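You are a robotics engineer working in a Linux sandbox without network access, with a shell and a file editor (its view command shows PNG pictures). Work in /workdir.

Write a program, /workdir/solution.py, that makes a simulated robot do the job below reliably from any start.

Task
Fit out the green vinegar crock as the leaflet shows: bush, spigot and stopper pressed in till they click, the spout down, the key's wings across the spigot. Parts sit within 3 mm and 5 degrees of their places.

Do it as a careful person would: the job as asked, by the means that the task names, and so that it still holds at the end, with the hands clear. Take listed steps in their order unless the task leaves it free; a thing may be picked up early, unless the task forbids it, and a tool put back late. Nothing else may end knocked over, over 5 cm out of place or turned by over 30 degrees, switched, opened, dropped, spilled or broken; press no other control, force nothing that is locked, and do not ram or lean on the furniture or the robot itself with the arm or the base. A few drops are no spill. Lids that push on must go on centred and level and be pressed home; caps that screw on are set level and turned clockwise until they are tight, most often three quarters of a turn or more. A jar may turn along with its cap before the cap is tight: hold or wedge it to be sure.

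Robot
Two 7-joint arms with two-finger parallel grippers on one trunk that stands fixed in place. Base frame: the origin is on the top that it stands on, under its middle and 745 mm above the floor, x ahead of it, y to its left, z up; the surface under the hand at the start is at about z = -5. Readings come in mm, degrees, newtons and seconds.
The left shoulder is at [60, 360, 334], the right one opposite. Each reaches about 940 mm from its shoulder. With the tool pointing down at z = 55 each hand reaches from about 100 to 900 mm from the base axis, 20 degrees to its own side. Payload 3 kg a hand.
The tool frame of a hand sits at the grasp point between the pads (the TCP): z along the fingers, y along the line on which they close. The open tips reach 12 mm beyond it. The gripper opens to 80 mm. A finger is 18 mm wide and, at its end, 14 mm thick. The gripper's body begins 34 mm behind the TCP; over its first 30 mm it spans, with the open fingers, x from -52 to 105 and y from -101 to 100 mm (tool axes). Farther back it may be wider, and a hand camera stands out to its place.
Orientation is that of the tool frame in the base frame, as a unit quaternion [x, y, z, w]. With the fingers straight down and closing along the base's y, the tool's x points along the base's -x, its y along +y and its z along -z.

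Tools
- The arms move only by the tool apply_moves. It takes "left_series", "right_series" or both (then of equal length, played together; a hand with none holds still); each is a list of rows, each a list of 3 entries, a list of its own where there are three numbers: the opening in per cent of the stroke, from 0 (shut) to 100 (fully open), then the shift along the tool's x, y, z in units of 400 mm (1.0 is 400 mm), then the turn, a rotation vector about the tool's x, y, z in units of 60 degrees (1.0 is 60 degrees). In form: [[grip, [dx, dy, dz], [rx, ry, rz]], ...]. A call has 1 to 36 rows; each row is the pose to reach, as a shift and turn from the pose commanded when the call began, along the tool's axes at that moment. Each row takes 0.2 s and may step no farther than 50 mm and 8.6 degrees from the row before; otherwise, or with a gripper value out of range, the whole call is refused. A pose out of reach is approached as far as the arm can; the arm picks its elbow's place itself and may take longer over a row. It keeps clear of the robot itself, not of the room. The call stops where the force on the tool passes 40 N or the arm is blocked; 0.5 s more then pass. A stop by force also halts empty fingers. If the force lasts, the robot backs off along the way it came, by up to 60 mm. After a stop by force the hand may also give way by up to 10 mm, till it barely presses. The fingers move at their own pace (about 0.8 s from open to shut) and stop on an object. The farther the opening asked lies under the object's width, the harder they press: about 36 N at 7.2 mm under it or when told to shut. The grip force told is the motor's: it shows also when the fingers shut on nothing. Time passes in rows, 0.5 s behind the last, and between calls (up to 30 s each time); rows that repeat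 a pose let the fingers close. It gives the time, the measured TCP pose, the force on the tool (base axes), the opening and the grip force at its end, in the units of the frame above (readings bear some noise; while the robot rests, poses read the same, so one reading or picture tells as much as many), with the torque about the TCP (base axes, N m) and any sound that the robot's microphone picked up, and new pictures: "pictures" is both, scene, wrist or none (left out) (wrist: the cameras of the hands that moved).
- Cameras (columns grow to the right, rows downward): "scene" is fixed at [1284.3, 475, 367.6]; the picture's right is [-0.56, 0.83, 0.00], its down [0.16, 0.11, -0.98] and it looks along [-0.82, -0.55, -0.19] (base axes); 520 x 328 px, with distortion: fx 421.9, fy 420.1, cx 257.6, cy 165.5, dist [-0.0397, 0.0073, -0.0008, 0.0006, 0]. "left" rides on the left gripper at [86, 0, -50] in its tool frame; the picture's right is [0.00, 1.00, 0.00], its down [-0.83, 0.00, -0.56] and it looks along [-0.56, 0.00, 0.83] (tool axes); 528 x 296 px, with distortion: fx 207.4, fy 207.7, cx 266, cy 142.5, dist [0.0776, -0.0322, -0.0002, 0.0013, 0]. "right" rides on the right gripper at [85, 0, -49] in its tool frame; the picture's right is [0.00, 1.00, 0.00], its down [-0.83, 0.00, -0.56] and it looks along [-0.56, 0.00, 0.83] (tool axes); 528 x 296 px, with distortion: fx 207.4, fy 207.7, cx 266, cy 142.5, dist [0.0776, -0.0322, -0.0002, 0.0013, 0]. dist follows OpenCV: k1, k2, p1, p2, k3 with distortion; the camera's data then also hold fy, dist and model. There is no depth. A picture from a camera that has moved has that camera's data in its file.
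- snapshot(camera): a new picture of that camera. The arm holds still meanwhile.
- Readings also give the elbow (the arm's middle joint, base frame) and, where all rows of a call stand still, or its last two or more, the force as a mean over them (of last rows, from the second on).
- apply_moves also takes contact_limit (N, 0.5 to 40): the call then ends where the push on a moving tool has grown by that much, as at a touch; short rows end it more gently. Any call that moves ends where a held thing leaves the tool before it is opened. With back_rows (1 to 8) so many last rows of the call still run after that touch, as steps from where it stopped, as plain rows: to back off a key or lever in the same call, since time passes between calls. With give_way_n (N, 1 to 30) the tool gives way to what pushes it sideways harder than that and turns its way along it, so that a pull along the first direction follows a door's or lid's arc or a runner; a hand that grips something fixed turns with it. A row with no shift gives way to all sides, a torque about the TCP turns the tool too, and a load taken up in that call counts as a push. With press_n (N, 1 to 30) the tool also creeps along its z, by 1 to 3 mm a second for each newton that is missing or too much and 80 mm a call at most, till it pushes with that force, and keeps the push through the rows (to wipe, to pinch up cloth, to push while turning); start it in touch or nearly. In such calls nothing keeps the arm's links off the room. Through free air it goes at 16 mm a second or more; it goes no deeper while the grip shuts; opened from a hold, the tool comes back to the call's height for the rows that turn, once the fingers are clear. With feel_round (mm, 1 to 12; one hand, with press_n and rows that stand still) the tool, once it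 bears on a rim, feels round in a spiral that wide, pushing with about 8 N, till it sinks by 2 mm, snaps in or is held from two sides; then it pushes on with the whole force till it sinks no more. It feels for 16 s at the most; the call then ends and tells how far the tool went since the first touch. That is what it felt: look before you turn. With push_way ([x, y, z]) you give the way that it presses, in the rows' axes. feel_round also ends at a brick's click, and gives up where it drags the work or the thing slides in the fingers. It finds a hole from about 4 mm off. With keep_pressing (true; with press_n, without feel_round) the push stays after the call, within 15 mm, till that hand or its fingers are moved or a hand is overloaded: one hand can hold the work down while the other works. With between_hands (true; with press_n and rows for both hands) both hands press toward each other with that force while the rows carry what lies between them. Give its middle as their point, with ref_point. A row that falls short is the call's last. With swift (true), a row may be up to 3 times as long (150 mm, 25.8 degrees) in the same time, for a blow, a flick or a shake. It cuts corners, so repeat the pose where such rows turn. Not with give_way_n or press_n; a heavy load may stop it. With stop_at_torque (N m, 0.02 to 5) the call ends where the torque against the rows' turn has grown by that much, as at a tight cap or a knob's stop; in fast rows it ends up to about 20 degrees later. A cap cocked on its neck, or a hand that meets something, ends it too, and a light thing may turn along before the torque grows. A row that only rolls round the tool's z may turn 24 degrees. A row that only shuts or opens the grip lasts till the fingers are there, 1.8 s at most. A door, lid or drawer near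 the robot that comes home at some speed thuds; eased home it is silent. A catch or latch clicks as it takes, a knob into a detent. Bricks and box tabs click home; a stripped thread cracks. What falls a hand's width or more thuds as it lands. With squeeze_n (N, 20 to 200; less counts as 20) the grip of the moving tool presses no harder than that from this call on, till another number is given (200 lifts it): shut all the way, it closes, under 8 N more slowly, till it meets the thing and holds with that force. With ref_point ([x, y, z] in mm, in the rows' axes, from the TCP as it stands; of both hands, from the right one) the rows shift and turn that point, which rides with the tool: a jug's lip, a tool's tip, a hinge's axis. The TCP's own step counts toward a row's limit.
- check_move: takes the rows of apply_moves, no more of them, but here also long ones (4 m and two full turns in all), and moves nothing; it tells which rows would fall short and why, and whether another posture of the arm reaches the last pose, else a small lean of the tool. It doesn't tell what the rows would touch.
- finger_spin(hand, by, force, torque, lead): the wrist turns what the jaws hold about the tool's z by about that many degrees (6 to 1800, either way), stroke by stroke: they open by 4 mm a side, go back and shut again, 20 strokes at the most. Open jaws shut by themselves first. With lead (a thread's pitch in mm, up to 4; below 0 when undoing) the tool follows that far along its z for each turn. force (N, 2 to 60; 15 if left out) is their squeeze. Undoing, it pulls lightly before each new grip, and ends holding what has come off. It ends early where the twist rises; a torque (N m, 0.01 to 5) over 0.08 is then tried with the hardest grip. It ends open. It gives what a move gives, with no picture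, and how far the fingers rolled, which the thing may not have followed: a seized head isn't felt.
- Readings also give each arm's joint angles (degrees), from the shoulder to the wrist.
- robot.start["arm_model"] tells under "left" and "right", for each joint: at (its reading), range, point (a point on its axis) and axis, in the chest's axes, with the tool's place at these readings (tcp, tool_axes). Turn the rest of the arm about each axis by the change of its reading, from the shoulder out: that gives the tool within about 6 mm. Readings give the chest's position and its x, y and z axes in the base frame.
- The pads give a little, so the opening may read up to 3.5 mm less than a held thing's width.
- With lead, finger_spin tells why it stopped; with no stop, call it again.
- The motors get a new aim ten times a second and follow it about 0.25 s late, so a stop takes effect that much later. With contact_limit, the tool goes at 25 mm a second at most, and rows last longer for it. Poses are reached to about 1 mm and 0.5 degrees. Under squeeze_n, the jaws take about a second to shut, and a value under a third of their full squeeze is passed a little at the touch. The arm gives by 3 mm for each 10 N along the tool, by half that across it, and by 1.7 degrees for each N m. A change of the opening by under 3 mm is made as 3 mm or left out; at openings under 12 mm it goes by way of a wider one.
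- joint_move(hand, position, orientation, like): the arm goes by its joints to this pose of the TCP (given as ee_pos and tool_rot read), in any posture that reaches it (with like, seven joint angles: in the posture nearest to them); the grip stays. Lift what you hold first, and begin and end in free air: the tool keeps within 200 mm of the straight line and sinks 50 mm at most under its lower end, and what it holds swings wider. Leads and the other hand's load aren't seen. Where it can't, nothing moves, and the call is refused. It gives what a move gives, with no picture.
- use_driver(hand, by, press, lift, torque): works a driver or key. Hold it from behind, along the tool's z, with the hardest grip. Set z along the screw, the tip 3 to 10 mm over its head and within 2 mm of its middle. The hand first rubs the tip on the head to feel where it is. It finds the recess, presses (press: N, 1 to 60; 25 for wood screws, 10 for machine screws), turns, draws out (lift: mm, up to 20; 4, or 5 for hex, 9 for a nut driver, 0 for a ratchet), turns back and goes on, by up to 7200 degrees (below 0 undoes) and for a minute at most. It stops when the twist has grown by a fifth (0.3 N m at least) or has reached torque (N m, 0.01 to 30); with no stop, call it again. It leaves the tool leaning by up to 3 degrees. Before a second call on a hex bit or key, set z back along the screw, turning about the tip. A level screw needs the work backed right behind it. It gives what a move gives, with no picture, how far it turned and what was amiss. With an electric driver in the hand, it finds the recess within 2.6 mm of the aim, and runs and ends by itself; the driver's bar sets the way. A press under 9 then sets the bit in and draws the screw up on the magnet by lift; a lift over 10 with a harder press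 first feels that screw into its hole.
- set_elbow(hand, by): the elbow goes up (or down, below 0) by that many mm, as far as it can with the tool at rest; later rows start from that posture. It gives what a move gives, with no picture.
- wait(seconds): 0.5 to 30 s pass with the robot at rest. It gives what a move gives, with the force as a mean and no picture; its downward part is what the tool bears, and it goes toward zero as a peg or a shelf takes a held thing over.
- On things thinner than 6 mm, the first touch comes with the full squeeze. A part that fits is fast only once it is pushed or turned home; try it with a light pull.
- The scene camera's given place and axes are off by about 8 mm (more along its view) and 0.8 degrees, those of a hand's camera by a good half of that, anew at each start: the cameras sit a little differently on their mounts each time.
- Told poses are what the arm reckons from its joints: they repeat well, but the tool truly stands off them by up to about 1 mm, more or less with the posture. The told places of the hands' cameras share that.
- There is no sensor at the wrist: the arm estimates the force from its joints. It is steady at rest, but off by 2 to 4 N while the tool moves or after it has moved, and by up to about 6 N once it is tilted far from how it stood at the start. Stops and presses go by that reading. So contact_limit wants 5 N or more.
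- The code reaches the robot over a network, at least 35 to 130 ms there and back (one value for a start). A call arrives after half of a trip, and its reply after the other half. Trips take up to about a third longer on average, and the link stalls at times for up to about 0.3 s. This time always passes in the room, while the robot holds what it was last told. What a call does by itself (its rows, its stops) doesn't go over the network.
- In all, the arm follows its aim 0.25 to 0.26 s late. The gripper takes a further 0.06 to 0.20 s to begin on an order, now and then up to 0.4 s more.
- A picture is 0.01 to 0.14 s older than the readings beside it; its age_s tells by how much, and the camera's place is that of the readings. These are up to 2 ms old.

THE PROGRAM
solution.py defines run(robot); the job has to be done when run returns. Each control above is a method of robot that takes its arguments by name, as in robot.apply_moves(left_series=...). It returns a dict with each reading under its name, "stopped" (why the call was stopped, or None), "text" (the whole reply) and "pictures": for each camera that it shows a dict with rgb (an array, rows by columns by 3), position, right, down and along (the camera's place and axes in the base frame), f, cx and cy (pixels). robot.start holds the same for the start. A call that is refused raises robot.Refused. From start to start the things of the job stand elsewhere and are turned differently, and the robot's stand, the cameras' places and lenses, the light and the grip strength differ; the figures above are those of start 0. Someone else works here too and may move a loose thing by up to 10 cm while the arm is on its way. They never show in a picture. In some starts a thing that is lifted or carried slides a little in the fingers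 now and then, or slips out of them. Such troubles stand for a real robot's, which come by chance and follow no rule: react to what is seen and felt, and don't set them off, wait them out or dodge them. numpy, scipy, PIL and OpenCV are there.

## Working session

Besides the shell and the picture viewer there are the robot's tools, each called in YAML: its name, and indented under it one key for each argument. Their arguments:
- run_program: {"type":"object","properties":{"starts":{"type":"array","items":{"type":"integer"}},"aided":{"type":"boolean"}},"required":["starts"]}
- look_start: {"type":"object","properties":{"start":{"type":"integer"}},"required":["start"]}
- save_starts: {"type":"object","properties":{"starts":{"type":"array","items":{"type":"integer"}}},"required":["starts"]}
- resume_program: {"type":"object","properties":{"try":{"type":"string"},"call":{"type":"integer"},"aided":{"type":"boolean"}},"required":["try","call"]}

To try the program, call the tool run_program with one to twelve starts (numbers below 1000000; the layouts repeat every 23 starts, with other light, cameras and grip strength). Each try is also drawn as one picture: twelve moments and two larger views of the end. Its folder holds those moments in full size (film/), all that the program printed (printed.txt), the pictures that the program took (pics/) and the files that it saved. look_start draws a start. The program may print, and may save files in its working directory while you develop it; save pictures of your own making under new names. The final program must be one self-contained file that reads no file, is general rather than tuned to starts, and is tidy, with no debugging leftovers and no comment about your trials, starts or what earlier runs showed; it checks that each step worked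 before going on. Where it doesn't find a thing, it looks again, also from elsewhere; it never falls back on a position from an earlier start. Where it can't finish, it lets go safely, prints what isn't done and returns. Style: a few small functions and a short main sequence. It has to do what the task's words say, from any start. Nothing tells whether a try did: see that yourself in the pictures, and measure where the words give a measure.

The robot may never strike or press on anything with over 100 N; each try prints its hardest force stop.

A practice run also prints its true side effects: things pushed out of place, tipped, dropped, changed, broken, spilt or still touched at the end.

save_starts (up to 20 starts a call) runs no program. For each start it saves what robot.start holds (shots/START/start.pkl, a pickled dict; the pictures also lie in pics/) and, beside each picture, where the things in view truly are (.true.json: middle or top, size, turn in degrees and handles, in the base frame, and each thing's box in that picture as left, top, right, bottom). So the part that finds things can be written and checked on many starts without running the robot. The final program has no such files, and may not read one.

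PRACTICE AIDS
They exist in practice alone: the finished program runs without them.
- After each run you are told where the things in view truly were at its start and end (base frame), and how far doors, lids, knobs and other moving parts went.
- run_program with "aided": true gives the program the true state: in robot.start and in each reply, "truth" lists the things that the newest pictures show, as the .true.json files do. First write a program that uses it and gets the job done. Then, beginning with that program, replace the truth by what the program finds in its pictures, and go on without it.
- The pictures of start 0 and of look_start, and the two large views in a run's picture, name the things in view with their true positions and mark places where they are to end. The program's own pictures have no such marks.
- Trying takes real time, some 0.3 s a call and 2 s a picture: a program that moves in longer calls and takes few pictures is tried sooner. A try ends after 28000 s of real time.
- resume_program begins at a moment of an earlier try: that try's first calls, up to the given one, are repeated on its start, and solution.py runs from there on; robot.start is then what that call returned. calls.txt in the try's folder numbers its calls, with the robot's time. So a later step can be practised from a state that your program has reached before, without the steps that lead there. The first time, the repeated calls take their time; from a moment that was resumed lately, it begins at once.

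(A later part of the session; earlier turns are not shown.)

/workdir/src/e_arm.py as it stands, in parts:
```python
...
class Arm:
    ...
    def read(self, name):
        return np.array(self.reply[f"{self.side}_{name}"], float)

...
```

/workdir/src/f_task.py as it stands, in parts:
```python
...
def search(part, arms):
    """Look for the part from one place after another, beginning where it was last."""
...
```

```bash
cd /workdir && n=$(grep -n "TROUBLE" runs/045_start42/log.txt | head -1 | cut -d: -f1); sed -n "1,$((n))p" runs/045_start42/log.txt | sed -n '/plan bush/,$p' | head -70| cut -c1-230 | sed 's/ q=\[[^]]*\]//'
```

```text
# plan bush right 60.0 plan_grasp 32 True
39 check_move right {} every row is in reach
# travel right 1 0 0.8 (80, (0, 0, 0, 0, 0, 0, 0))
40 apply_moves right {} t=108.6 p=[353.4, -200.0, 105.6] F=[-1.5, 0.9, -2.5] w=79.9/0.1 
41 apply_moves right {} t=109.8 p=[331.0, -219.8, 105.4] F=[1.1, 2.2, -2.5] w=79.9/0.1 
42 snapshot right {'camera': 'right'} 
43 apply_moves right {} t=111.3 p=[375.9, -179.6, 104.9] F=[-1.7, -0.2, -1.7] w=79.9/0.1 
44 snapshot right {'camera': 'right'} 
45 apply_moves right {} t=112.5 p=[353.6, -200.4, 106.1] F=[0.2, 0.2, -1.5] w=79.9/0.1 
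# track bush 0.84 0.81
# CHECK hover bush err [ 1.2 -0.5 -0.9] yaw 0.1 tilt 90
46 apply_moves right {} t=114.5 p=[351.0, -199.4, 64.0] F=[-0.5, 0.5, -0.8] w=56.1/0.0 
47 snapshot right {'camera': 'right'} 
# track bush 0.82 0.81
# CHECK near bush err [ 1.2 -0.6 -0.8] yaw 0.1 tilt 90
48 apply_moves right {'contact_limit': 8} t=118.1 p=[351.3, -199.4, 29.9] F=[0.3, 0.1, -1.6] w=44.9/0.0 
49 apply_moves right {'squeeze_n': 60} t=119.9 p=[351.3, -199.4, 29.9] F=[0.3, -0.1, -1.6] w=30.9/38.0 
50 snapshot right {'camera': 'right'} 
# slid 3.5 [ 0.43 -0.12 -0.67] [-0.12 -0.   -0.21] 0.74 0.74
51 apply_moves right {} t=122.0 p=[351.4, -200.5, 79.2] F=[-0.3, 0.9, -2.5] w=30.9/38.1 
52 check_move right {} every row is in reach
# travel right 8 0 1.8 (180, (0, 0, 0, 0, 0, 0, 0))
53 apply_moves right {} t=126.5 p=[502.9, -63.4, 124.4] F=[-0.3, 1.9, -0.9] w=30.9/38.0 
54 check_move left {} every row is in reach
# travel left 1 0 0.8 (80, (0, 0, 0, 0, 0, 0, 0))
55 apply_moves left {} t=132.2 p=[423.9, 94.5, 252.5] F=[1.4, 0.5, -1.1] w=40.1/0.1 
56 snapshot left {'camera': 'left'} 
# CHECK rim crock err [-0.6  1.8 -0.2] yaw 0.3 tilt 90 0.72 [-1.89  0.43 -0.18]
57 apply_moves left {'contact_limit': 8} t=136.2 p=[423.4, 94.6, 207.7] F=[0.7, -0.7, -0.2] w=40.1/0.1 
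58 apply_moves left {'squeeze_n': 60} t=138.2 p=[423.3, 94.3, 207.8] F=[-0.3, -2.6, -1.3] w=10.9/38.1 
59 apply_moves right {} t=139.4 p=[483.0, -81.0, 139.5] F=[1.3, 2.8, -2.0] w=30.9/37.3 
60 snapshot right {'camera': 'right'} 
61 apply_moves right {} t=140.9 p=[522.6, -46.0, 109.5] F=[0.0, 0.8, -2.1] w=30.9/37.9 
62 snapshot right {'camera': 'right'} 
63 apply_moves right {} t=142.0 p=[502.9, -63.1, 124.0] F=[0.2, 2.9, -2.8] w=30.9/38.0 
# slid 2 [-0.22 -0.16  0.08] [ 0.03 -0.    0.05] 0.75 0.75
# CHECK aim crock err [ 0.1 -0.4 -1.1] yaw 0.4 tilt 90 0.56 [-1.22 -1.82 -1.11]
64 apply_moves right {} t=144.7 p=[497.8, -61.6, 87.8] F=[0.0, 1.6, -0.8] w=30.9/38.2 
65 snapshot right {'camera': 'right'} 
# CHECK before bush err [ 0.7 -0.7 -0.5] yaw -0.8 tilt 91
66 apply_moves right {'contact_limit': 7} t=147.8 p=[483.6, -45.5, 87.1] F=[0.8, 0.4, -0.7] w=30.9/37.4 stopped in row 11 (right hand): the force on the tool changed by as much as was asked; the c
# short 1.84
67 apply_moves left {} t=148.9 p=[423.3, 94.3, 207.8] F=[-0.7, -0.3, 1.8] w=10.9/37.7 
68 apply_moves left {} t=150.1 p=[423.3, 94.3, 207.8] F=[-2.7, 1.0, 7.3] w=10.9/38.3 
69 apply_moves left {} t=151.3 p=[423.3, 94.3, 207.8] F=[-3.6, 1.8, 9.8] w=10.9/38.1 
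70 apply_moves left {} t=152.5 p=[423.3, 94.3, 207.8] F=[-4.6, 2.2, 12.5] w=10.9/38.4 
71 apply_moves left {} t=153.7 p=[423.3, 94.3, 207.8] F=[-2.4, 0.0, 16.5] w=10.9/38.0 
72 apply_moves left {} t=154.9 p=[423.3, 94.3, 207.8] F=[-3.7, 0.8, 19.3] w=10.9/38.3 
# press 22 1.4 6 [-3.4  3.4  0. ]
73 apply_moves right {} t=156.0 p=[483.5, -45.5, 87.4] F=[2.1, -1.3, -0.7] w=30.9/38.7 
74 apply_moves right {} t=157.2 p=[483.6, -45.4, 87.0] F=[3.8, -3.3, -0.2] w=30.9/38.2 
75 apply_moves right {} t=158.4 p=[483.6, -45.3, 87.2] F=[5.6, -5.5, -1.0] w=30.9/37.5 
76 apply_moves right {} t=159.6 p=[483.6, -45.2, 87.6] F=[7.3, -7.5, -1.3] w=30.9/37.9 
77 apply_moves right {} t=160.8 p=[483.7, -45.1, 87.5] F=[9.0, -9.7, -0.4] w=30.9/37.6 
78 apply_moves right {} t=162.0 p=[483.6, -45.0, 87.4] F=[10.4, -12.0, -0.2] w=30.9/38.5 
79 apply_moves right {} t=163.2 p=[482.9, -44.4, 87.4] F=[10.3, -11.4, -0.4] w=30.9/37.6 
80 apply_moves right {} t=164.3 p=[482.0, -43.3, 87.3] F=[9.6, -11.6, -0.2] w=30.9/38.3 
81 apply_moves right {} t=165.5 p=[480.8, -42.1, 87.8] F=[9.7, -11.2, -2.0] w=30.9/38.1 
82 apply_moves right {} t=166.7 p=[480.1, -41.5, 87.8] F=[10.5, -11.0, -1.6] w=30.9/38.2 
83 apply_moves right {} t=167.9 p=[479.7, -40.9, 87.6] F=[10.7, -12.0, -1.5] w=30.9/37.8 
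84 apply_moves right {} t=169.1 p=[479.4, -40.7, 87.6] F=[12.9, -13.4, -1.7] w=30.9/37.9 
85 apply_moves right {} t=170.3 p=[479.3, -40.7, 87.6] F=[12.9, -15.8, -1.4] w=30.9/37.7 
86 apply_moves right {} t=171.5 p=[478.7, -40.5, 87.7] F=[14.2, -18.3, -1.5] w=30.9/37.7 
87 apply_moves right {} t=172.7 p=[478.2, -40.4, 87.7] F=[16.3, -19.9, -1.6] w=30.9/38.2 
88 apply_moves right {} t=173.8 p=[478.2, -40.4, 87.8] F=[16.5, -22.5, -1.5] w=30.9/37.6 
89 apply_moves right {} t=175.0 p=[478.0, -39.8, 87.9] F=[17.6, -23.7, -1.7] w=30.9/38.1 
# press 33 2.39 17 [-2.66 -2.35 -0.9 ]
90 apply_moves right {} t=176.2 p=[478.0, -39.8, 87.9] F=[13.0, -18.4, -1.1] w=30.9/38.2 
91 apply_moves right {} t=177.4 p=[478.1, -39.8, 87.8] F=[9.3, -14.4, -0.5] w=30.9/38.4 
92 apply_moves right {} t=178.6 p=[478.1, -39.8, 87.7] F=[7.9, -9.8, -0.7] w=30.9/38.0 
```

```bash
cd /workdir && n=$(grep -n "TROUBLE" runs/045_start42/log.txt | head -1 | cut -d: -f1); sed -n "1,$((n))p" runs/045_start42/log.txt | sed -n '/^92 /,$p' | grep -v "check_move\|# travel\|# find" | head -90| cut -c1-200 | sed 's/ q=\[[^]]*\]//; s/apply_moves //'
```

```text
92 right {} t=178.6 p=[478.1, -39.8, 87.7] F=[7.9, -9.8, -0.7] w=30.9/38.0 
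93 right {} t=179.8 p=[478.2, -39.8, 87.5] F=[4.5, -5.6, -0.5] w=30.9/38.6 
94 right {} t=181.0 p=[478.0, -40.2, 87.2] F=[2.5, -3.7, -0.2] w=30.9/38.3 
95 right {} t=182.2 p=[478.0, -40.2, 87.0] F=[0.8, -1.9, 0.1] w=30.9/38.5 
# press 2 -1.15 6 [-1.29 -1.14  0.9 ]
# short -5.84 0
96 left {} t=183.4 p=[423.0, 95.2, 207.4] F=[-2.3, 3.7, 11.5] w=10.9/38.2 
97 left {} t=184.6 p=[423.0, 95.2, 207.4] F=[1.5, -1.9, 3.3] w=10.9/37.9 
98 left {} t=185.8 p=[423.0, 95.3, 207.4] F=[2.8, -2.5, 0.7] w=10.9/37.9 
# press 0 -2.0 3 [3.1 0.1 0. ]
99 right {} t=187.8 p=[478.1, -40.3, 87.1] F=[0.0, 1.3, -1.7] w=44.2/0.1 
100 right {'contact_limit': 11} t=191.2 p=[485.6, -47.7, 112.1] F=[-1.1, 2.2, -3.4] w=44.2/0.2 
101 right {} t=192.4 p=[485.2, -49.9, 136.5] F=[-0.1, 1.3, -2.6] w=44.2/0.1 
102 right {} t=193.8 p=[485.2, -49.8, 136.5] F=[0.0, 1.4, -2.6] w=79.9/0.0 
103 right {} t=195.0 p=[466.0, -67.4, 151.8] F=[0.4, 2.4, -2.1] w=79.9/0.1 
104 snapshot right {'camera': 'right'} 
105 right {} t=196.5 p=[504.2, -32.0, 121.3] F=[-1.2, 1.3, -0.4] w=79.9/0.0 
106 snapshot right {'camera': 'right'} 
107 right {} t=197.5 p=[486.0, -50.4, 137.1] F=[0.2, 2.6, -2.3] w=79.9/0.1 
# seated [ 1.2  -0.04  0.96] [-1.62  3.19  0.  ] 0.68
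# CHECK nominal bush err [ 0.2 -0.3 -0.1] yaw -2.6 tilt 95
109 right {} t=202.7 p=[441.1, -575.8, 430.1] F=[-0.7, 0.5, -2.3] w=79.9/0.0 
110 joint_move right {'hand': 'right', 'position': [439.83, -576.02, 430.0], 'like': [-34.25, -22.31, 3.99, 127.4, 1.56, 74.85, -30.98], 'orientation': [0.0, 1.0, 0.0, 0.0]} t=203.9 p=[440.0, -576.1, 
111 left {} t=206.2 p=[422.7, 95.6, 207.4] F=[1.0, -0.8, -1.0] w=23.8/0.1 
112 left {'contact_limit': 11} t=208.7 p=[421.9, 96.3, 231.5] F=[0.8, -0.4, -0.7] w=23.8/0.0 
113 left {} t=209.9 p=[423.2, 95.4, 257.6] F=[1.3, -0.6, -1.5] w=23.8/0.0 
114 left {} t=211.5 p=[423.2, 95.4, 257.5] F=[1.2, -0.3, -1.6] w=79.9/0.0 
# cost 331.73
# plan bush right 15.0 plan_grasp 32 True
116 left {} t=232.0 p=[439.8, 575.8, 431.6] F=[2.8, -0.3, -1.1] w=79.9/0.1 
117 left {} t=233.0 p=[439.8, 575.5, 430.6] F=[2.8, -0.2, -1.0] w=79.9/0.1 
119 right {} t=238.1 p=[479.8, -43.2, 159.1] F=[-1.2, 1.9, -3.7] w=79.9/0.1 
120 right {} t=239.1 p=[478.6, -41.8, 160.5] F=[-0.1, 1.8, -4.6] w=79.9/0.1 
121 right {} t=240.4 p=[500.8, -21.8, 160.4] F=[-0.6, 2.5, -3.3] w=79.9/0.1 
122 snapshot right {'camera': 'right'} 
123 right {} t=242.1 p=[455.8, -62.1, 160.6] F=[0.6, 4.2, -2.9] w=79.9/0.1 
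124 snapshot right {'camera': 'right'} 
125 right {} t=243.2 p=[479.2, -41.6, 160.0] F=[-2.2, 1.7, -3.5] w=79.9/0.1 
# track bush 0.52 0.5
# CHECK hover bush err [-0.1 -0.7 -0.5] yaw -3.2 tilt 95
126 right {} t=245.2 p=[481.2, -47.2, 120.5] F=[-1.1, 2.7, -2.8] w=56.1/0.1 
127 snapshot right {'camera': 'right'} 
# track bush 0.6 0.45
# CHECK near bush err [ 0.1 -0.4 -0.9] yaw -5.4 tilt 95
128 right {'contact_limit': 8} t=248.8 p=[481.9, -46.8, 85.0] F=[-0.4, 2.3, -3.2] w=44.9/0.1 
129 right {'squeeze_n': 60} t=250.8 p=[481.9, -46.9, 84.7] F=[-0.2, 1.9, -3.1] w=31.3/38.1 
131 left {} t=256.8 p=[423.9, 92.4, 252.5] F=[1.5, 0.5, 0.0] w=39.8/0.1 
132 snapshot left {'camera': 'left'} 
# CHECK rim crock err [-0.4  1.6 -0.2] yaw 0.4 tilt 90 0.72 [-1.57  4.02  0.97]
133 left {'contact_limit': 8} t=260.8 p=[422.6, 94.0, 207.7] F=[1.2, 0.9, -0.8] w=39.8/0.1 
134 left {'squeeze_n': 60} t=262.7 p=[423.2, 95.7, 208.0] F=[1.1, 5.5, 1.3] w=10.9/37.6 
135 left {} t=263.9 p=[423.2, 95.7, 208.1] F=[2.5, 4.9, 2.9] w=10.9/37.9 
136 left {} t=265.1 p=[423.3, 95.7, 208.0] F=[0.9, 6.5, 8.4] w=10.9/37.7 
137 left {} t=266.3 p=[423.3, 95.7, 208.0] F=[-0.3, 7.2, 10.7] w=10.9/37.7 
138 left {} t=267.5 p=[423.3, 95.7, 208.0] F=[-1.9, 9.1, 16.0] w=10.9/37.7 
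139 left {} t=268.7 p=[423.4, 95.7, 208.0] F=[-8.8, 11.5, 25.3] w=10.9/37.8 
# press 22 -2.0 5 [-9.9  6.   0. ]
140 right {} t=269.9 p=[481.6, -46.7, 85.0] F=[1.0, 0.4, -2.9] w=31.3/38.3 
141 right {} t=271.1 p=[481.6, -45.7, 85.4] F=[1.8, -1.3, -2.4] w=30.9/37.8 
142 right {} t=272.2 p=[480.8, -45.5, 85.7] F=[4.3, -1.8, -1.6] w=30.9/37.9 
143 right {} t=273.4 p=[480.8, -45.1, 85.7] F=[4.6, -3.1, -0.4] w=30.9/38.0 
144 right {} t=274.6 p=[480.6, -45.1, 85.8] F=[6.5, -4.4, -0.8] w=30.9/37.6 
145 right {} t=275.9 p=[480.8, -44.8, 85.7] F=[7.9, -5.7, -0.9] w=30.9/38.2 
146 right {} t=277.1 p=[480.8, -44.5, 85.7] F=[7.5, -6.1, -1.8] w=30.9/38.7 
147 right {} t=278.3 p=[480.8, -44.3, 85.8] F=[8.9, -8.0, -1.6] w=30.9/38.7 
148 right {} t=279.4 p=[480.2, -44.1, 86.2] F=[9.7, -9.9, -2.4] w=30.9/38.1 
149 right {} t=280.6 p=[478.9, -42.8, 85.7] F=[10.8, -10.1, -2.7] w=30.9/38.1 
150 right {} t=281.8 p=[478.5, -42.6, 86.0] F=[11.1, -9.4, -3.0] w=30.9/37.3 
151 right {} t=283.0 p=[477.1, -41.6, 86.2] F=[12.5, -9.3, -3.7] w=31.3/37.8 
# press 33 16.2 12 [ 1.58  1.4  -0.6 ]
152 right {} t=284.2 p=[477.3, -41.7, 85.9] F=[8.7, -7.0, -2.0] w=31.3/37.6 
153 right {} t=285.4 p=[477.8, -42.0, 85.7] F=[5.7, -4.1, -2.2] w=31.3/37.7 
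154 right {} t=286.6 p=[477.7, -42.3, 86.0] F=[5.4, -1.8, -3.7] w=31.3/37.8 
155 right {} t=287.8 p=[477.9, -42.2, 85.7] F=[3.6, -1.6, -2.3] w=31.3/38.1 
156 right {} t=288.9 p=[478.0, -42.2, 85.9] F=[1.9, 0.0, -3.6] w=31.3/37.8 
# press 2 -0.81 5 [ 0.24  0.21 -0.5 ]
# short -6.11 0
157 left {} t=290.1 p=[422.6, 97.5, 207.7] F=[0.0, 11.4, 8.9] w=10.9/38.3 
158 left {} t=291.3 p=[422.3, 97.5, 207.6] F=[2.1, 8.5, 1.9] w=10.9/37.9 
# press 0 -0.6 2 [ 1.  3. -0.]
159 right {} t=293.1 p=[476.9, -41.4, 85.8] F=[-0.3, 2.6, -4.2] w=44.2/0.1 
160 right {'contact_limit': 11} t=296.3 p=[484.3, -50.9, 110.7] F=[-1.1, 2.0, -4.6] w=44.2/0.0 
161 right {} t=297.5 p=[484.2, -50.0, 135.6] F=[-0.9, 2.4, -4.5] w=44.2/0.1 
162 right {} t=298.9 p=[484.1, -50.3, 135.2] F=[-0.9, 2.6, -4.3] w=79.9/0.0 
164 right {} t=304.0 p=[439.3, -576.2, 430.4] F=[-0.7, 1.0, -1.8] w=79.9/0.0 
165 left {} t=306.0 p=[422.1, 97.3, 207.5] F=[1.8, -0.1, -2.5] w=24.1/0.1 
166 left {'contact_limit': 11} t=308.6 p=[421.0, 95.4, 230.7] F=[1.9, -0.8, -2.2] w=24.1/0.1 
167 left {} t=309.7 p=[422.0, 96.8, 257.1] F=[2.3, 0.3, -2.2] w=24.1/0.0 
168 left {} t=311.3 p=[422.0, 96.8, 257.0] F=[2.1, 0.0, -2.2] w=79.9/0.1 
# cost 332.53
```

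```bash
cd /workdir && ./lf 045_start48 150 | head -90
```

```text
# ===== bush
17 check_move right {} every row is in reach
20 check_move left {} every row is in reach
23 check_move left {} every row is in reach
27 check_move right {} every row is in reach
35 check_move right {} every row is in reach
# cost inf
# cost 330.01
# plan cup right 0.0 plan_shift 41 True
39 check_move right {} every row is in reach
# near cup err [-0.3 -0.7 -0. ] tilt 0
# slid 3.5 [-0.5 -0.38 0.35] [-0.05 -0.24 0. ] 0.62 0.62
# cost inf
# cost inf
# cost inf
# cost 330.01
# cost 74.16
52 check_move right {} every row is in reach
59 check_move right {} every row is in reach
# stereo 0.75 1.65
# search cup err [-0.3 0.6 0.1] tilt 0
# cost 330.01
# cost 330.01
# plan bush right 60.0 plan_grasp 32 True
66 check_move right {} every row is in reach
# near bush err [ 0.4 0.3 -0.2] yaw -0.2 tilt 90
# slid 3.5 [ 0.35 -0.17 -0.27] [-0.16 -0. -0.28] 0.61 0.61
79 check_move right {} every row is in reach
81 check_move left {} every row is in reach
# slid 2 [0.72 0.01 1.23] [-0.07 0. -0.12] 0.65 0.65
# aim crock err [-0.4 -0.3 -0.5] yaw 0.5 tilt 90 0.69 [ 0.96 -0.48 -0.66]
# before bush err [ 0.1 -2.1 2.9] yaw 0.6 tilt 84
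# short 16.59
# press 10 1.98 4 [-0.06 -0.3 1.3 ]
99 right {press_n: 8, feel_round: 4} t=226.4 p=[562.4, -73.2, 93.3] F=[-0.1, 1.6, 0.9] w=30.4/30.7 the right tool w
# press 10 1.81 3 [ 0.17 0.84 -2.2 ]
# press 33 15.57 15 [-0.88 -4.31 -0.2 ]
# short -7.84 0
# TROUBLE the bush did not go into its hole
136 check_move left {} every row is in reach
138 check_move right {} every row is in reach
145 check_move right {} every row is in reach
# cost 333.16
# cost 333.16
# plan bush right 60.0 plan_grasp 32 True
149 check_move right {} every row is in reach
158 check_move right {} every row is in reach
# stereo 0.88 1.76
# search bush err [-0.6 0.8 -1.9] yaw 66.1 tilt 180
# cost inf
# TROUBLE no hand can take the bush as it lies
169 check_move right {} every row is in reach
# cost inf
# cost inf
# plan bush right 168.0 plan_shift 32 True
171 check_move right {} every row is in reach
# near bush err [-0.4 0.2 -0.2] yaw 9.6 tilt 180
# slid 3.5 [-0.36 -0.12 -0.08] [-0.11 -0. -0.02] 0.71 0.71
# cost inf
# cost inf
# cost inf
# cost inf
# cost inf
# cost inf
# cost inf
# cost inf
# cost inf
# cost inf
# cost inf
# cost inf
# cost inf
# cost inf
# cost inf
# cost inf
# cost inf
# cost inf
# cost inf
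# cost inf
# cost inf
# cost inf
185 check_move right {} every row is in reach
192 check_move right {} every row is in reach
# stereo 0.9 1.78
# search bush err [-0.8 0.1 -0.3] yaw 54.8 tilt 180
# cost inf
# plan bush right 160.0 plan_shift 32 True
199 check_move right {} every row is in reach
# near bush err [-0.7 0.6 0. ] yaw 18.2 tilt 180
# slid 3.5 [-0.62 -0.18 0.05] [-0.04 0. -0.01] 0.79 0.79
# cost inf
```

```bash
cd /workdir && sed -n '/plan bush/,$p' runs/043_start42/log.txt | grep -v "check_move\|# travel\|# find\|snapshot" | head -62 | cut -c1-200 | sed 's/ q=\[[^]]*\]//; s/apply_moves //'
```

```text
# plan bush right 55.0 plan_grasp 4
40 right {} t=108.1 p=[354.1, -198.6, 105.4] F=[-0.3, 0.1, -0.7] w=79.9/0.1 
41 right {} t=109.3 p=[331.3, -218.1, 104.9] F=[1.7, 1.6, -1.9] w=79.9/0.1 
43 right {} t=110.8 p=[377.0, -179.2, 105.3] F=[-1.6, 0.0, -2.2] w=79.9/0.1 
45 right {} t=111.9 p=[353.6, -198.3, 105.7] F=[0.6, 1.2, -1.7] w=79.9/0.0 
# track bush 0.84 0.77
# CHECK hover bush err [ 0.8 -0.6 -0.9] yaw 0.2 tilt 90
46 right {} t=113.9 p=[351.5, -199.9, 63.7] F=[0.2, 0.7, -1.4] w=56.1/0.0 
# track bush 0.8 0.76
# CHECK near bush err [ 1.  -0.7 -0.8] yaw 0.1 tilt 90
48 right {'contact_limit': 8} t=117.4 p=[351.1, -199.9, 29.6] F=[-0.3, 0.4, -2.1] w=56.1/0.0 
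49 right {'squeeze_n': 60} t=119.4 p=[351.1, -199.9, 29.6] F=[-0.2, 0.6, -2.1] w=30.9/37.9 
# slid 3.5 [ 0.25 -0.15 -0.23] [ 0.   -0.63  0.  ] 0.63 0.75
51 right {} t=121.7 p=[350.5, -200.1, 79.3] F=[-0.3, 1.4, -3.1] w=30.9/37.7 
53 right {} t=126.0 p=[502.8, -63.0, 123.1] F=[-1.7, 1.8, -1.5] w=30.9/37.9 
55 left {} t=131.7 p=[423.2, 94.8, 250.4] F=[0.7, 2.0, -1.2] w=40.1/0.0 
56 left {} t=132.7 p=[424.2, 93.2, 253.1] F=[0.2, 1.2, -0.9] w=40.1/0.0 
# CHECK rim crock err [-0.7  2.1 -0.4] yaw 0.5 tilt 90 0.73 [-1.9   1.01 -0.21]
58 left {'contact_limit': 8} t=136.7 p=[422.2, 95.1, 207.9] F=[1.0, 0.4, -1.6] w=40.1/0.1 
59 left {'squeeze_n': 60} t=138.7 p=[422.4, 94.7, 207.9] F=[0.9, -1.7, -1.9] w=10.9/38.3 
60 right {} t=139.9 p=[483.1, -80.8, 138.2] F=[-0.3, 3.6, -1.4] w=30.9/38.2 
62 right {} t=141.4 p=[522.3, -45.4, 107.6] F=[-1.8, 1.6, -2.1] w=30.9/38.1 
64 right {} t=142.4 p=[502.4, -63.4, 123.8] F=[0.9, 3.2, -1.3] w=30.9/37.9 
# slid 2 [-0.46  0.12  0.12] [0.07 0.47 0.1 ] 0.71 0.83
# CHECK aim crock err [ 0.2 -0.9 -1. ] yaw 0.2 tilt 90 0.57 [-0.97 -1.99 -0.84]
65 right {} t=145.9 p=[498.0, -62.8, 86.9] F=[-0.2, 2.1, -0.4] w=30.9/37.6 
# CHECK before bush err [ 0.8 -1.5 -1.2] yaw 0.2 tilt 90
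67 right {'contact_limit': 7} t=149.0 p=[483.2, -46.1, 87.2] F=[1.0, 0.6, -0.7] w=30.9/38.2 stopped in row 11 (right hand): the force on the tool changed 
# short 1.22
68 left {} t=150.2 p=[422.4, 94.7, 207.9] F=[-0.6, 0.8, 1.4] w=10.5/38.6 
69 left {} t=151.4 p=[422.4, 94.7, 207.9] F=[-2.3, 2.0, 7.0] w=10.5/37.9 
70 left {} t=152.6 p=[422.4, 94.7, 207.9] F=[-3.5, 2.9, 9.1] w=10.5/37.9 
71 left {} t=153.8 p=[422.4, 94.7, 207.9] F=[-0.4, -0.1, 10.6] w=10.5/37.5 
72 left {} t=155.0 p=[422.4, 94.7, 207.9] F=[-2.6, 1.2, 16.1] w=10.5/38.3 
73 left {} t=156.1 p=[422.4, 94.7, 207.8] F=[-3.9, 2.2, 18.6] w=10.5/38.2 
# press 22 1.5 6 [-4.8  3.9  0. ]
74 right {} t=157.3 p=[483.1, -46.1, 87.5] F=[2.3, -0.9, -0.9] w=30.9/37.8 
75 right {} t=158.5 p=[483.0, -46.2, 87.6] F=[3.9, -3.0, -1.1] w=30.9/38.1 
76 right {} t=159.7 p=[483.0, -46.1, 87.4] F=[5.6, -5.0, 0.0] w=30.9/38.0 
77 right {} t=160.9 p=[482.9, -46.1, 87.7] F=[7.3, -7.1, -1.5] w=30.9/37.9 
78 right {} t=162.1 p=[483.1, -45.9, 87.4] F=[7.2, -9.3, 0.0] w=30.9/37.6 
79 right {} t=163.3 p=[483.1, -45.8, 87.6] F=[8.7, -11.2, -1.4] w=30.9/38.0 
80 right {} t=164.5 p=[482.8, -45.1, 87.9] F=[9.6, -12.3, -1.5] w=30.9/38.4 
81 right {} t=165.7 p=[482.0, -44.3, 87.5] F=[9.8, -12.1, -0.9] w=30.9/37.6 
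82 right {} t=166.8 p=[480.7, -43.1, 87.9] F=[10.8, -11.5, -2.1] w=30.9/38.0 
83 right {} t=168.0 p=[479.9, -42.1, 87.4] F=[10.9, -12.2, -1.2] w=30.9/37.6 
84 right {} t=169.2 p=[479.7, -41.3, 88.0] F=[11.2, -14.3, -1.9] w=30.9/37.5 
85 right {} t=170.4 p=[479.6, -41.2, 87.9] F=[13.3, -15.2, -1.0] w=30.9/37.8 
86 right {} t=171.6 p=[478.9, -41.2, 87.8] F=[12.5, -17.9, -0.2] w=30.9/37.9 heard: snap
# press 33 9.58 13 [-2.71 -2.37  0.2 ]
87 right {} t=172.8 p=[478.9, -41.2, 87.8] F=[9.5, -13.9, 0.7] w=30.9/38.0 
88 right {} t=174.0 p=[478.9, -41.2, 87.7] F=[5.9, -9.8, 1.2] w=30.9/37.6 
89 right {} t=175.2 p=[478.9, -41.3, 87.7] F=[2.6, -3.8, 1.2] w=30.9/38.1 
90 right {} t=176.3 p=[478.8, -41.3, 87.7] F=[2.6, -3.3, 1.3] w=30.9/37.8 
91 right {} t=177.5 p=[478.8, -41.3, 87.7] F=[2.0, -1.0, -1.0] w=30.9/38.3 
# press 2 -1.78 5 [-0.29 -0.25 -0.6 ]
# short -5.28 1
92 left {} t=178.7 p=[422.4, 95.0, 207.7] F=[1.1, 0.5, 9.5] w=10.5/37.9 
93 left {} t=179.9 p=[422.2, 95.2, 207.7] F=[3.8, -0.9, 1.4] w=10.5/37.6 heard: pop
94 left {} t=181.1 p=[422.1, 95.5, 207.7] F=[5.2, -2.2, -1.6] w=10.5/38.1 
# press 0 -0.3 3 [ 4.3 -0.5  0. ]
95 right {} t=182.9 p=[478.1, -40.2, 87.3] F=[0.3, 1.6, -1.1] w=47.3/0.1 
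```

```bash
cd /workdir && diff src_043/f_task.py src/f_task.py | sed -n '/def enter\|def press_home\|withdraw/,+3p' | head -80; sed -n '/^def enter/,/^def count_as/p' src_043/f_task.py
```

```text
> def withdraw(arm):
>     """Draw the held part back from its seat and give up this attempt."""
>     part = arm.load
>     part.at = part.sticks = None
>         withdraw(arm)
331c379
<     """Push the held part in while the other hand bears on the crock; tells whether it went home."""
---
>         withdraw(arm)
>     if again and bore and short(arm) < 1.5:     # what again bears the whole force in its seat has clicked unheard
>         Arm.clicks += unheard
343,346c396
def enter(arm, seat):
    """Bring the held part into the mouth of its seat, feeling for the hole if it lands on the rim."""
    part, goal, way = arm.load, seat @ inv(arm.hold), -seat[:3, 2]
    before = pose(*-way * (part.depth + 5)) @ goal
    arm.reach(before, step=12, within=0.8)
    check(part, "before", at=arm.tool @ arm.hold, look=arm)
    arm.tare()
    arm.move(pose(*way * 3) @ goal, step=2.5, contact_limit=7)
    note("short", short(arm))
    if short(arm) > part.depth - 7:
        press(arm, way, 10, 6)
    if short(arm) > part.depth - 5:
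        arm.move(rest=8, press_n=8, feel_round=4, push_way=(way @ goal[:3, :3]).tolist())
        press(arm, way, 10, 6)
    if short(arm) > part.depth - 5:
        arm.move(pose(*-way * 10) @ arm.tool, before, pose(z=35) @ before, step=8)
        raise Trouble(f"the {part.name} did not find its hole")
    part.at, part.sticks = arm.tool @ arm.hold, inv(CROCK.at) @ arm.tool @ arm.hold


def clicks_due(part):
    """How many of the catches up to this part's have not been heard to take, or have popped open since."""
    return sum(other.snaps for other in PARTS[:PARTS.index(part) + 1]) - Arm.clicks


def press_home(arm, steadied, again):
    """Push the held part in while the other hand bears on the crock; tells whether it went home."""
    part, way = arm.load, -seats(arm.load)[0][:3, 2]
    force = 33 if part.snaps else 10 if part is KEY and not steadied else 20
    if steadied:
        press(arm.other, DOWN[:3, 2], 22, 8)
    home = press(arm, way, force, short(arm) + 7, lambda: part.snaps and clicks_due(part) < 1)
    silent = max(clicks_due(part), 0) * part.snaps
    press(arm, way, 2, 12)
    note("short", short(arm), Arm.clicks)
    if steadied:
        press(arm.other, DOWN[:3, 2], 0, 3)
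    part.at, part.sticks = arm.tool @ arm.hold, inv(CROCK.at) @ arm.tool @ arm.hold
    home = home and short(arm) < 1.5
    if home and again:      # what twice bears the whole force in its seat has clicked unheard
        Arm.clicks += silent
    return home or part.snaps


def count_as(part, fitted):
```

```bash
cd /workdir && cat > /tmp/pressstat.py <<'EOF'
import re,glob,sys,numpy as np
part=sys.argv[1]
for f in sorted(glob.glob('runs/0[34]*_start*/log.txt')):
    L=open(f).read().split('\n'); cur=None; out=[]; lean=None
    for i,l in enumerate(L):
        if l.startswith('# ====='): cur=l.split()[-1]
        if cur!=part: continue
        if l.startswith('# plan'): out.append('|'+l.split()[3][0]+l.split()[4])
        if 'squeeze_n' in l: out.append('w'+re.search(r'w=(\S+)',l).group(1))
        if l.startswith('# CHECK before'): out.append(re.sub(r'\s+',' ',l[l.index('err')+3:]))
        if l.startswith('# short'): out.append('s'+l.split()[2])
        if 'heard' in l:
            F=eval(re.search(r'F=(\[[^]]*\])',l).group(1)); out.append(l.split('heard: ')[1][:8].strip()+'@%.0f'%np.linalg.norm(F))
        if l.startswith('# CHECK nominal'): out.append('=>'+re.sub(r'\s+',' ',l[l.index('yaw') if 'yaw' in l else 16:]))
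        if 'TROUBLE' in l: out.append('T')
    if out: print(f[5:-8].replace('start',''),' '.join(out)[:230])
EOF
python3 /tmp/pressstat.py bush
```

```text
Traceback (most recent call last):
  File "/tmp/pressstat.py", line 13, in <module>
    F=eval(re.search(r'F=(\[[^]]*\])',l).group(1)); out.append(l.split('heard: ')[1][:8].strip()+'@%.0f'%np.linalg.norm(F))
           ^^^^^^^^^^^^^^^^^^^^^^^^^^^^^^^^^^^
AttributeError: 'NoneType' object has no attribute 'group'
```

```bash
cd /workdir && sed -i "s/if 'heard' in l:/if 'heard' in l and 'F=' in l:/" /tmp/pressstat.py && python3 /tmp/pressstat.py bush
```

```text
032_25 |r0.0 w41.6/37.0 |r55.0 w30.8/37.0 w11.4/36.6  [ 0.8 0.5 -0.1] yaw -0.3 tilt 90 s0.56 snap@22 s-1.67 =>yaw 0.6 tilt 90
032_27 |r55.0 w31.0/42.6 w10.8/42.9  [-0.5 -0.4 -0.6] yaw -0.4 tilt 90 s1.6 s-0.32 snap@3 |r40.0 w31.2/43.2 w11.2/43.4 s-3.77 =>yaw 0.6 tilt 90
032_29 |r60.0 w31.0/33.5 w11.0/34.0  [-0.4 0.7 -0.1] yaw 0.8 tilt 90 s1.62 snap@14 s0.14 =>yaw 0.0 tilt 90
032_30 |r55.0 w31.2/31.2 w11.3/30.8  [ 0.9 -0.5 -0.4] yaw 0.6 tilt 91 s1.7 snap@19 pop@7 s-0.68 =>yaw 72.9 tilt 80 |r40.0 |r50.0 w31.2/30.7 w11.3/30.6  [ 0.6 -0.4 -0.6] yaw 1.5 tilt 91 s5.78 snap@23 s-2.0 =>yaw 0.2 tilt 90
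032_31 |r55.0 w31.2/33.9 w11.0/34.0  [ 0.5 0.5 -0.4] yaw -1.0 tilt 91 s-0.36 snap@15 s-1.49 =>yaw -1.1 tilt 90
032_34 |r35.0 w31.0/39.1 w11.3/38.9  [ 0.3 -0.4 1.9] yaw -0.0 tilt 90 s1.39 s-1.58 |r40.0 w31.0/39.1 w11.0/38.9 snap@18 s-1.31 =>yaw 0.3 tilt 90
032_38 |r55.0 w31.0/34.4 w11.2/34.3  [ 0.3 -0.3 -0.7] yaw -0.5 tilt 90 s0.53 snap@14 s-1.03 =>yaw -0.3 tilt 90
032_39 |r55.0 w31.2/27.5 w11.2/27.1  [ 1.1 -0.5 -0.3] yaw -0.5 tilt 90 s-0.39 snap@15 s-1.99 =>yaw -0.5 tilt 90
032_40 |r45.0 w31.1/43.7 w11.2/44.2  [0.1 0.5 0.8] yaw -0.3 tilt 90 snap | s@3 s0.55 s0.54 =>yaw 0.9 tilt 90
032_42 |r55.0 w30.9/37.9 w10.9/38.6  [ 0.8 -1.1 -0.9] yaw -0.3 tilt 90 s1.46 snap@26 s-2.85 pop@3 =>yaw -2.7 tilt 95
036_42 T |r55.0 w30.9/37.9 w10.9/38.0  [-0.1 -1.7 -0.6] yaw 0.5 tilt 90 s1.9 T |r40.0 T T T T T T T
043_26 |r45.0 w31.2/31.5 w11.2/30.6  [ 0.7 -0.4 0.6] yaw 0.9 tilt 91 s1.77 snap@12 s0.05 =>yaw -0.3 tilt 90
043_35 |r45.0 w31.3/28.0 w11.2/27.8  [-1. -0.9 0.5] yaw 0.0 tilt 90 s1.95 snap@12 s0.56 =>yaw 0.3 tilt 90
043_36 |r60.0 w31.1/33.2 w11.2/32.3  [ 0.9 -0.4 0.1] yaw 0.3 tilt 90 s1.8 snap@13 s0.33 =>yaw 0.2 tilt 90
043_37 |r60.0 w31.0/42.7 w11.2/42.6  [0.4 0.2 0.3] yaw 0.4 tilt 90 s2.11 snap@17 s0.69 =>yaw 1.3 tilt 90
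043_38 |r60.0 w31.0/34.3 w11.5/33.7  [ 1. -0.4 -0.4] yaw 0.6 tilt 91 s0.73 snap@10 s-0.65 =>yaw -0.5 tilt 90
043_41 |r45.0 w31.1/36.1 w11.2/36.0  [ 0.9 -0.6 -0. ] yaw -0.1 tilt 90 s2.03 snap@11 s0.5 =>yaw -0.2 tilt 90
043_42 |r55.0 w30.9/37.9 w10.9/38.3  [ 0.8 -1.5 -1.2] yaw 0.2 tilt 90 s1.22 snap@22 s-5.28 pop@4 =>yaw -2.8 tilt 95 |r40.0 w31.3/37.6 w11.2/37.8 snap@19 s-5.8 =>yaw 0.2 tilt 90
043_43 |r55.0 w31.2/31.4 w11.0/30.9  [ 0.7 -1.2 -0.5] yaw -0.5 tilt 91 s-0.23 snap@12 s-1.46 =>yaw -0.7 tilt 90
043_44 |r55.0 w31.0/44.7 w10.9/45.5  [ 0.8 -1.3 -0.5] yaw -0.1 tilt 91 s-0.43 snap@14 s-1.91 =>yaw 0.1 tilt 90
043_45 |r45.0
045_26 |r60.0 w31.2/31.8 w10.9/30.6  [-0.1 -0.5 -0.5] yaw 0.5 tilt 91 s0.11 snap@13 s-1.59 =>yaw 0.7 tilt 90
045_38 |r60.0 w31.0/33.6 w11.5/33.7  [ 1.2 0.5 -0.5] yaw -0.4 tilt 89 s-1.08 snap@12 s-3.31 =>yaw -1.6 tilt 90
045_41 |r45.0 w31.1/35.8 w11.2/36.4  [ 0.7 -0.8 1. ] yaw -0.1 tilt 90 s1.69 snap@12 s0.39 =>yaw -0.1 tilt 90
045_42 |r60.0 w30.9/38.0 w10.9/38.1  [ 0.7 -0.7 -0.5] yaw -0.8 tilt 91 s1.84 s-5.84 =>yaw -2.6 tilt 95 |r15.0 w31.3/38.1 w10.9/37.6 s-6.11 |r40.0 T T T T T T T T
045_44 |r60.0 w31.0/44.9 T |r55.0 w30.4/45.0 w10.9/45.3  [ 1.1 -1.2 -0.3] yaw -0.0 tilt 90 s2.79 snap@15 s1.17 =>yaw 0.2 tilt 90
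045_45 |r60.0 w31.2/34.8 w11.3/34.8  [0.8 1.7 0.4] yaw -1.6 tilt 89 s2.33 snap@14 s0.98 =>yaw -0.8 tilt 90
045_47 |r0.0 w41.6/42.4 |r60.0 w30.8/42.9 w11.1/43.1  [ 0.2 0.8 -0.6] yaw -0.1 tilt 90 s1.64 snap@15 s0.42 =>yaw -0.5 tilt 90
045_48 |r0.0 w41.6/30.8 |r60.0 w31.0/31.3 w11.2/31.2  [ 0.1 -2.1 2.9] yaw 0.6 tilt 84 s16.59 s-7.84 T |r60.0 T |r168.0 w31.4/30.2 |r160.0 w31.4/31.3 |r60.0 w30.7/30.7 w11.6/30.5  [ 0.6 -0.6 0.5] yaw 0.2 tilt 89 s2.06 snap@14 s0.6 =>yaw -
```

```bash
cd /workdir && python3 /tmp/pressstat.py spigot; python3 /tmp/pressstat.py stopper | cut -c1-150
```

```text
032_25 |l70.0 w25.0/36.7 w11.6/37.1  [ 0.8 -0. -0.1] yaw -0.2 tilt 90 s0.88 snap@19 s-1.26 =>yaw -0.2 tilt 90
032_27 |r60.0 w25.8/42.8 w11.2/43.4  [-1.3 0.4 1.3] yaw -0.7 tilt 90 s19.48 snap@24 s-1.2 =>yaw -0.6 tilt 90
032_29 |r60.0 w25.8/34.0 w11.4/34.3  [-2.1 0.8 1.1] yaw 0.6 tilt 90 s-1.23 snap@20 s-2.37 =>yaw -1.3 tilt 90
032_30 |r75.0 w25.0/31.0 w11.7/31.1  [-0.7 -0. 0. ] yaw -0.8 tilt 90 s-0.27 snap@23 s-1.72 =>yaw -0.5 tilt 90
032_31 |r60.0 w25.8/33.8 w11.4/34.8  [-2.1 3.6 1.6] yaw -1.0 tilt 88 s15.96 snap@19 s-4.06 =>yaw -1.0 tilt 90
032_34 |r70.0 w24.9/39.0 w11.3/38.7  [-0.4 0.7 1.8] yaw -0.3 tilt 90 s0.55 snap@18 s-0.5 =>yaw -0.5 tilt 90
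032_38 |l65.0 w25.8/33.7 w10.8/34.2  [-1.3 -0.1 0.9] yaw 0.9 tilt 90 s-0.65 snap@22 s-2.89 =>yaw -0.0 tilt 90
032_39 |r60.0 w24.8/26.9 w11.2/26.8  [-0.3 -0.2 -0.1] yaw -0.9 tilt 90 s0.26 snap@23 s-1.18 =>yaw -1.2 tilt 90
032_40 |r60.0 w25.7/43.9 w11.2/44.0  [-3.6 0.5 0.5] yaw 0.0 tilt 89 s-2.11 snap@21 s-3.81 =>yaw 1.3 tilt 90
032_42 |r65.0 w25.8/38.0 w11.6/37.8  [-0.4 -0.2 0.8] yaw 0.2 tilt 90 s-0.65 snap@18 s-1.78 =>yaw -1.0 tilt 96 |r50.0 w24.8/37.6 w11.6/38.2 snap@19 s-4.9 =>yaw -3.0 tilt 90
043_26 |l60.0 w25.9/31.0 T T T |l76.0 w25.0/30.9 |r35.0 w24.4/30.9 T T T |l0.0 w26.0/31.1 |r70.0 w25.0/31.2 w10.4/30.7  [-4.4 0.2 -1.8] yaw -0.7 tilt 94 s20.6 s19.06 thud@4 =>yaw -8.0 tilt 83 |r60.0 |r60.0 w24.4/30.8 w11.0/31.1  [-4.1 -0
043_35 |r65.0 w25.9/28.2 w11.5/28.0  [-0.9 0.7 -0.7] yaw 0.0 tilt 90 s21.04 snap@20 s-1.9 =>yaw -0.0 tilt 90
043_36 |l60.0 w25.7/33.3 w11.1/33.3  [-0.2 0.5 0.9] yaw -0.4 tilt 90 s0.41 snap@20 s-1.65 =>yaw -0.2 tilt 90
043_37 |r60.0 w24.8/42.9 w11.2/43.3  [-0.1 -0.6 0.4] yaw -0.6 tilt 90 s0.42 snap@20 s-1.2 =>yaw 0.4 tilt 90
043_38 |l76.0 w25.0/33.8 T |l76.0 T |r76.0 T |l60.0 T |l60.0 T |l52.0 T
043_41 |r55.0 w25.8/36.2 w10.9/36.4 T w11.5/36.8  [-1.8 1. 5.2] yaw 0.5 tilt 80 s23.48 s-7.09 =>yaw -1.3 tilt 83 |r50.0 |r50.0 T |r55.0 w24.3/35.3 w11.1/36.1  [-3.1 -1.7 5.6] yaw 13.6 tilt 49 s-1.02 s-7.34 =>yaw -39.7 tilt 87 |r35.0 T |r
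043_42 |r65.0 w25.8/38.5 w11.6/38.4  [-0.5 -0.4 0.8] yaw 0.1 tilt 90 s0.26 snap@17 s-0.87 =>yaw -0.7 tilt 90
043_43 |r60.0 w25.7/30.9 w11.4/31.1  [ 0.8 -0.8 0.7] yaw -0.3 tilt 90 s19.89 snap@24 s-0.16 =>yaw -1.1 tilt 90
043_44 |r60.0 w25.7/45.1 w11.2/45.1  [ 0.4 -0.4 1.4] yaw 0.6 tilt 89 s21.89 snap@17 s-0.66 =>yaw -0.2 tilt 90
045_26 |l75.0 w25.0/31.1 T |l75.0 w25.0/30.7  [-0.3 -0.8 -0.1] yaw 0.3 tilt 91 s1.22 s0.91 =>yaw 0.3 tilt 92 |r55.0 w24.6/31.2 w11.0/30.9 snap@17 s-0.46 =>yaw -0.7 tilt 90 |r55.0 w24.8/30.6 w10.9/30.7 s-0.63 =>yaw -1.7 tilt 90
045_38 |l75.0 w25.0/34.4  [-0.1 -0.2 0.1] yaw 0.1 tilt 90 s-0.01 s-0.08 =>yaw -0.8 tilt 92 |r45.0 w24.5/33.8 w11.5/34.3 snap@22 s-1.6 =>yaw 0.2 tilt 90
045_41 |r60.0 w25.8/36.0 w10.8/35.7  [-0.3 -0. 0.8] yaw -0.4 tilt 90 s-0.54 snap@20 s-1.7 =>yaw 0.7 tilt 90
045_44 |r65.0 w24.8/44.7 w10.9/45.4 T |r65.0 w25.7/44.8 w10.9/45.4  [-1.3 2.5 0.1] yaw -0.9 tilt 90 s-2.73 snap@21 s-4.71 =>yaw 0.1 tilt 90
045_45 |r65.0 w25.0/35.2 w11.5/35.2 T |r65.0 w25.9/35.6 w11.5/35.3  [-0.4 0. 0. ] yaw 0.1 tilt 90 s0.38 snap@18 s-0.78 =>yaw -1.0 tilt 90
045_47 |l75.0 w25.9/43.3  [-0.2 -0.3 0.9] yaw 2.8 tilt 89 s19.55 s1.21 =>yaw -1.3 tilt 92 |r55.0 w24.8/43.2 w10.8/42.7 snap@20 s-0.74 =>yaw -1.3 tilt 90
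045_48 |l80.0 w25.1/31.6  [-0.5 -0.1 -0.1] yaw -0.6 tilt 90 s16.51 s16.33 T |l80.0 w25.1/31.1  [-1. 0.6 0.2] yaw -0.8 tilt 90 s8.82 s8.76 thud@4 |r45.0 |r60.0 w24.8/30.5 w11.2/31.5  [-0.9 0.8 1. ] yaw 0.8 tilt 90 s-1.27 snap@17 s-2.93 =>
032_25 |l5.0 w21.0/37.3  [0.6 1.1 1.7] tilt 0 s1.98 snap@17 s0.68 =>stopper err [-0.2 1.3 0.4] tilt 0
032_27 |l10.0 w20.9/43.4  [-0.8 0. 1. ] tilt 0 s1.4 snap@20 s0.4 =>stopper err [-0.9 0.2 0.8] tilt 0
032_29 |l10.0 w21.0/34.2  [0.2 0.7 0.1] tilt 0 s1.63 snap@14 s0.33 =>stopper err [ 0.6 -0.2 0.1] tilt 0
032_30 |l0.0 w21.1/30.7  [ 0.7 -1.1 1.4] tilt 0 s2.83 snap@16 s1.53 =>stopper err [ 1. 0.2 -0.7] tilt 0
032_31 |l40.0 w21.0/33.7  [ 0.4 -0. 0.2] tilt 5 s1.04 snap@13 s-0.46 =>stopper err [ 0.6 -0.4 0.2] tilt 0
032_34 |l10.0 w20.9/38.9  [ 0.7 -0.2 0.9] tilt 0 s1.48 snap@14 s0.38 =>stopper err [-0.3 -0.4 0.8] tilt 0
032_39 |l20.0 |l20.0 |l25.0 w21.2/26.7  [-0.4 0.5 -0.1] tilt 0 s1.56 snap@14 s0.26 =>stopper err [-0.6 0.3 0.1] tilt 0
032_40 |r20.0 w20.9/44.1  [-0.6 0.4 1.1] tilt 0 s2.31 snap@15 s1.31 =>stopper err [-0.4 1.3 -0.5] tilt 0
043_35 |r25.0 w20.9/27.8  [-0.5 0.3 -0.1] tilt 1 s0.84 snap@22 s-0.87 =>stopper err [-0.6 0. -0.1] tilt 0
043_36 |l5.0 w21.1/33.5  [-0. -0.4 1.5] tilt 0 s2.45 snap@15 s1.45 =>stopper err [-0.6 -0.4 0.1] tilt 0
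043_37 |r10.0 w20.8/43.4  [-1.2 0.5 0.8] tilt 0 s2.08 snap@25 s0.88 =>stopper err [-0.4 0.5 0.4] tilt 0
043_42 |l30.0 w21.1/38.6  [0.9 0.6 0.2] tilt 0 s1.74 snap@15 s0.44 =>stopper err [0.7 1. 0.2] tilt 0
043_43 |l10.0 w20.9/30.6  [ 1.3 -0.5 1.5] tilt 0 s1.27 snap@15 s-0.03 =>stopper err [ 0.9 -0.6 1.4] tilt 0
043_44 |l30.0 w20.8/45.6 T  [ 3.5 -0.7 1. ] tilt 1 s2.31 snap@26 s1.41 =>stopper err [ 2.2 -1.6 0.1] tilt 0
045_26 |l10.0 w20.9/31.1  [ 0.1 -0.3 1.8] tilt 0 s1.79 snap@15 s0.59 =>stopper err [-0.6 0.7 0.3] tilt 0
045_38 |l5.0 w21.0/33.7  [-0.2 -0.4 1.4] tilt 1 s2.32 snap@15 s1.32 =>stopper err [-0.7 0.8 -1. ] tilt 0
045_41 |r30.0 w21.0/35.8  [ 1. -0.5 0.6] tilt 0 s1.21 snap@14 s-0.19 =>stopper err [ 1.3 -0.5 0.4] tilt 0
045_44 |l30.0 w20.8/45.1  [ 1.1 -0.5 0.2] tilt 0 s1.4 snap@25 s0.2 =>stopper err [ 1.6 0.2 -0.2] tilt 0
045_45 |l5.0 w21.1/34.7  [1.1 0.8 0.2] tilt 0 s1.43 snap@13 s0.43 =>stopper err [-0. 1.6 0.6] tilt 0
045_47 |l30.0 w20.8/43.1  [-1.1 -0.8 -0.2] tilt 0 s1.0 snap@15 s0.0 =>stopper err [-1.4 0.2 -0.2] tilt 0
045_48 |l40.0 w21.1/30.9  [-0. 0.1 -1.2] tilt 7 s2.22 snap@8 s-1.38 =>stopper err [-0.4 0.2 -0.1] tilt 0
```

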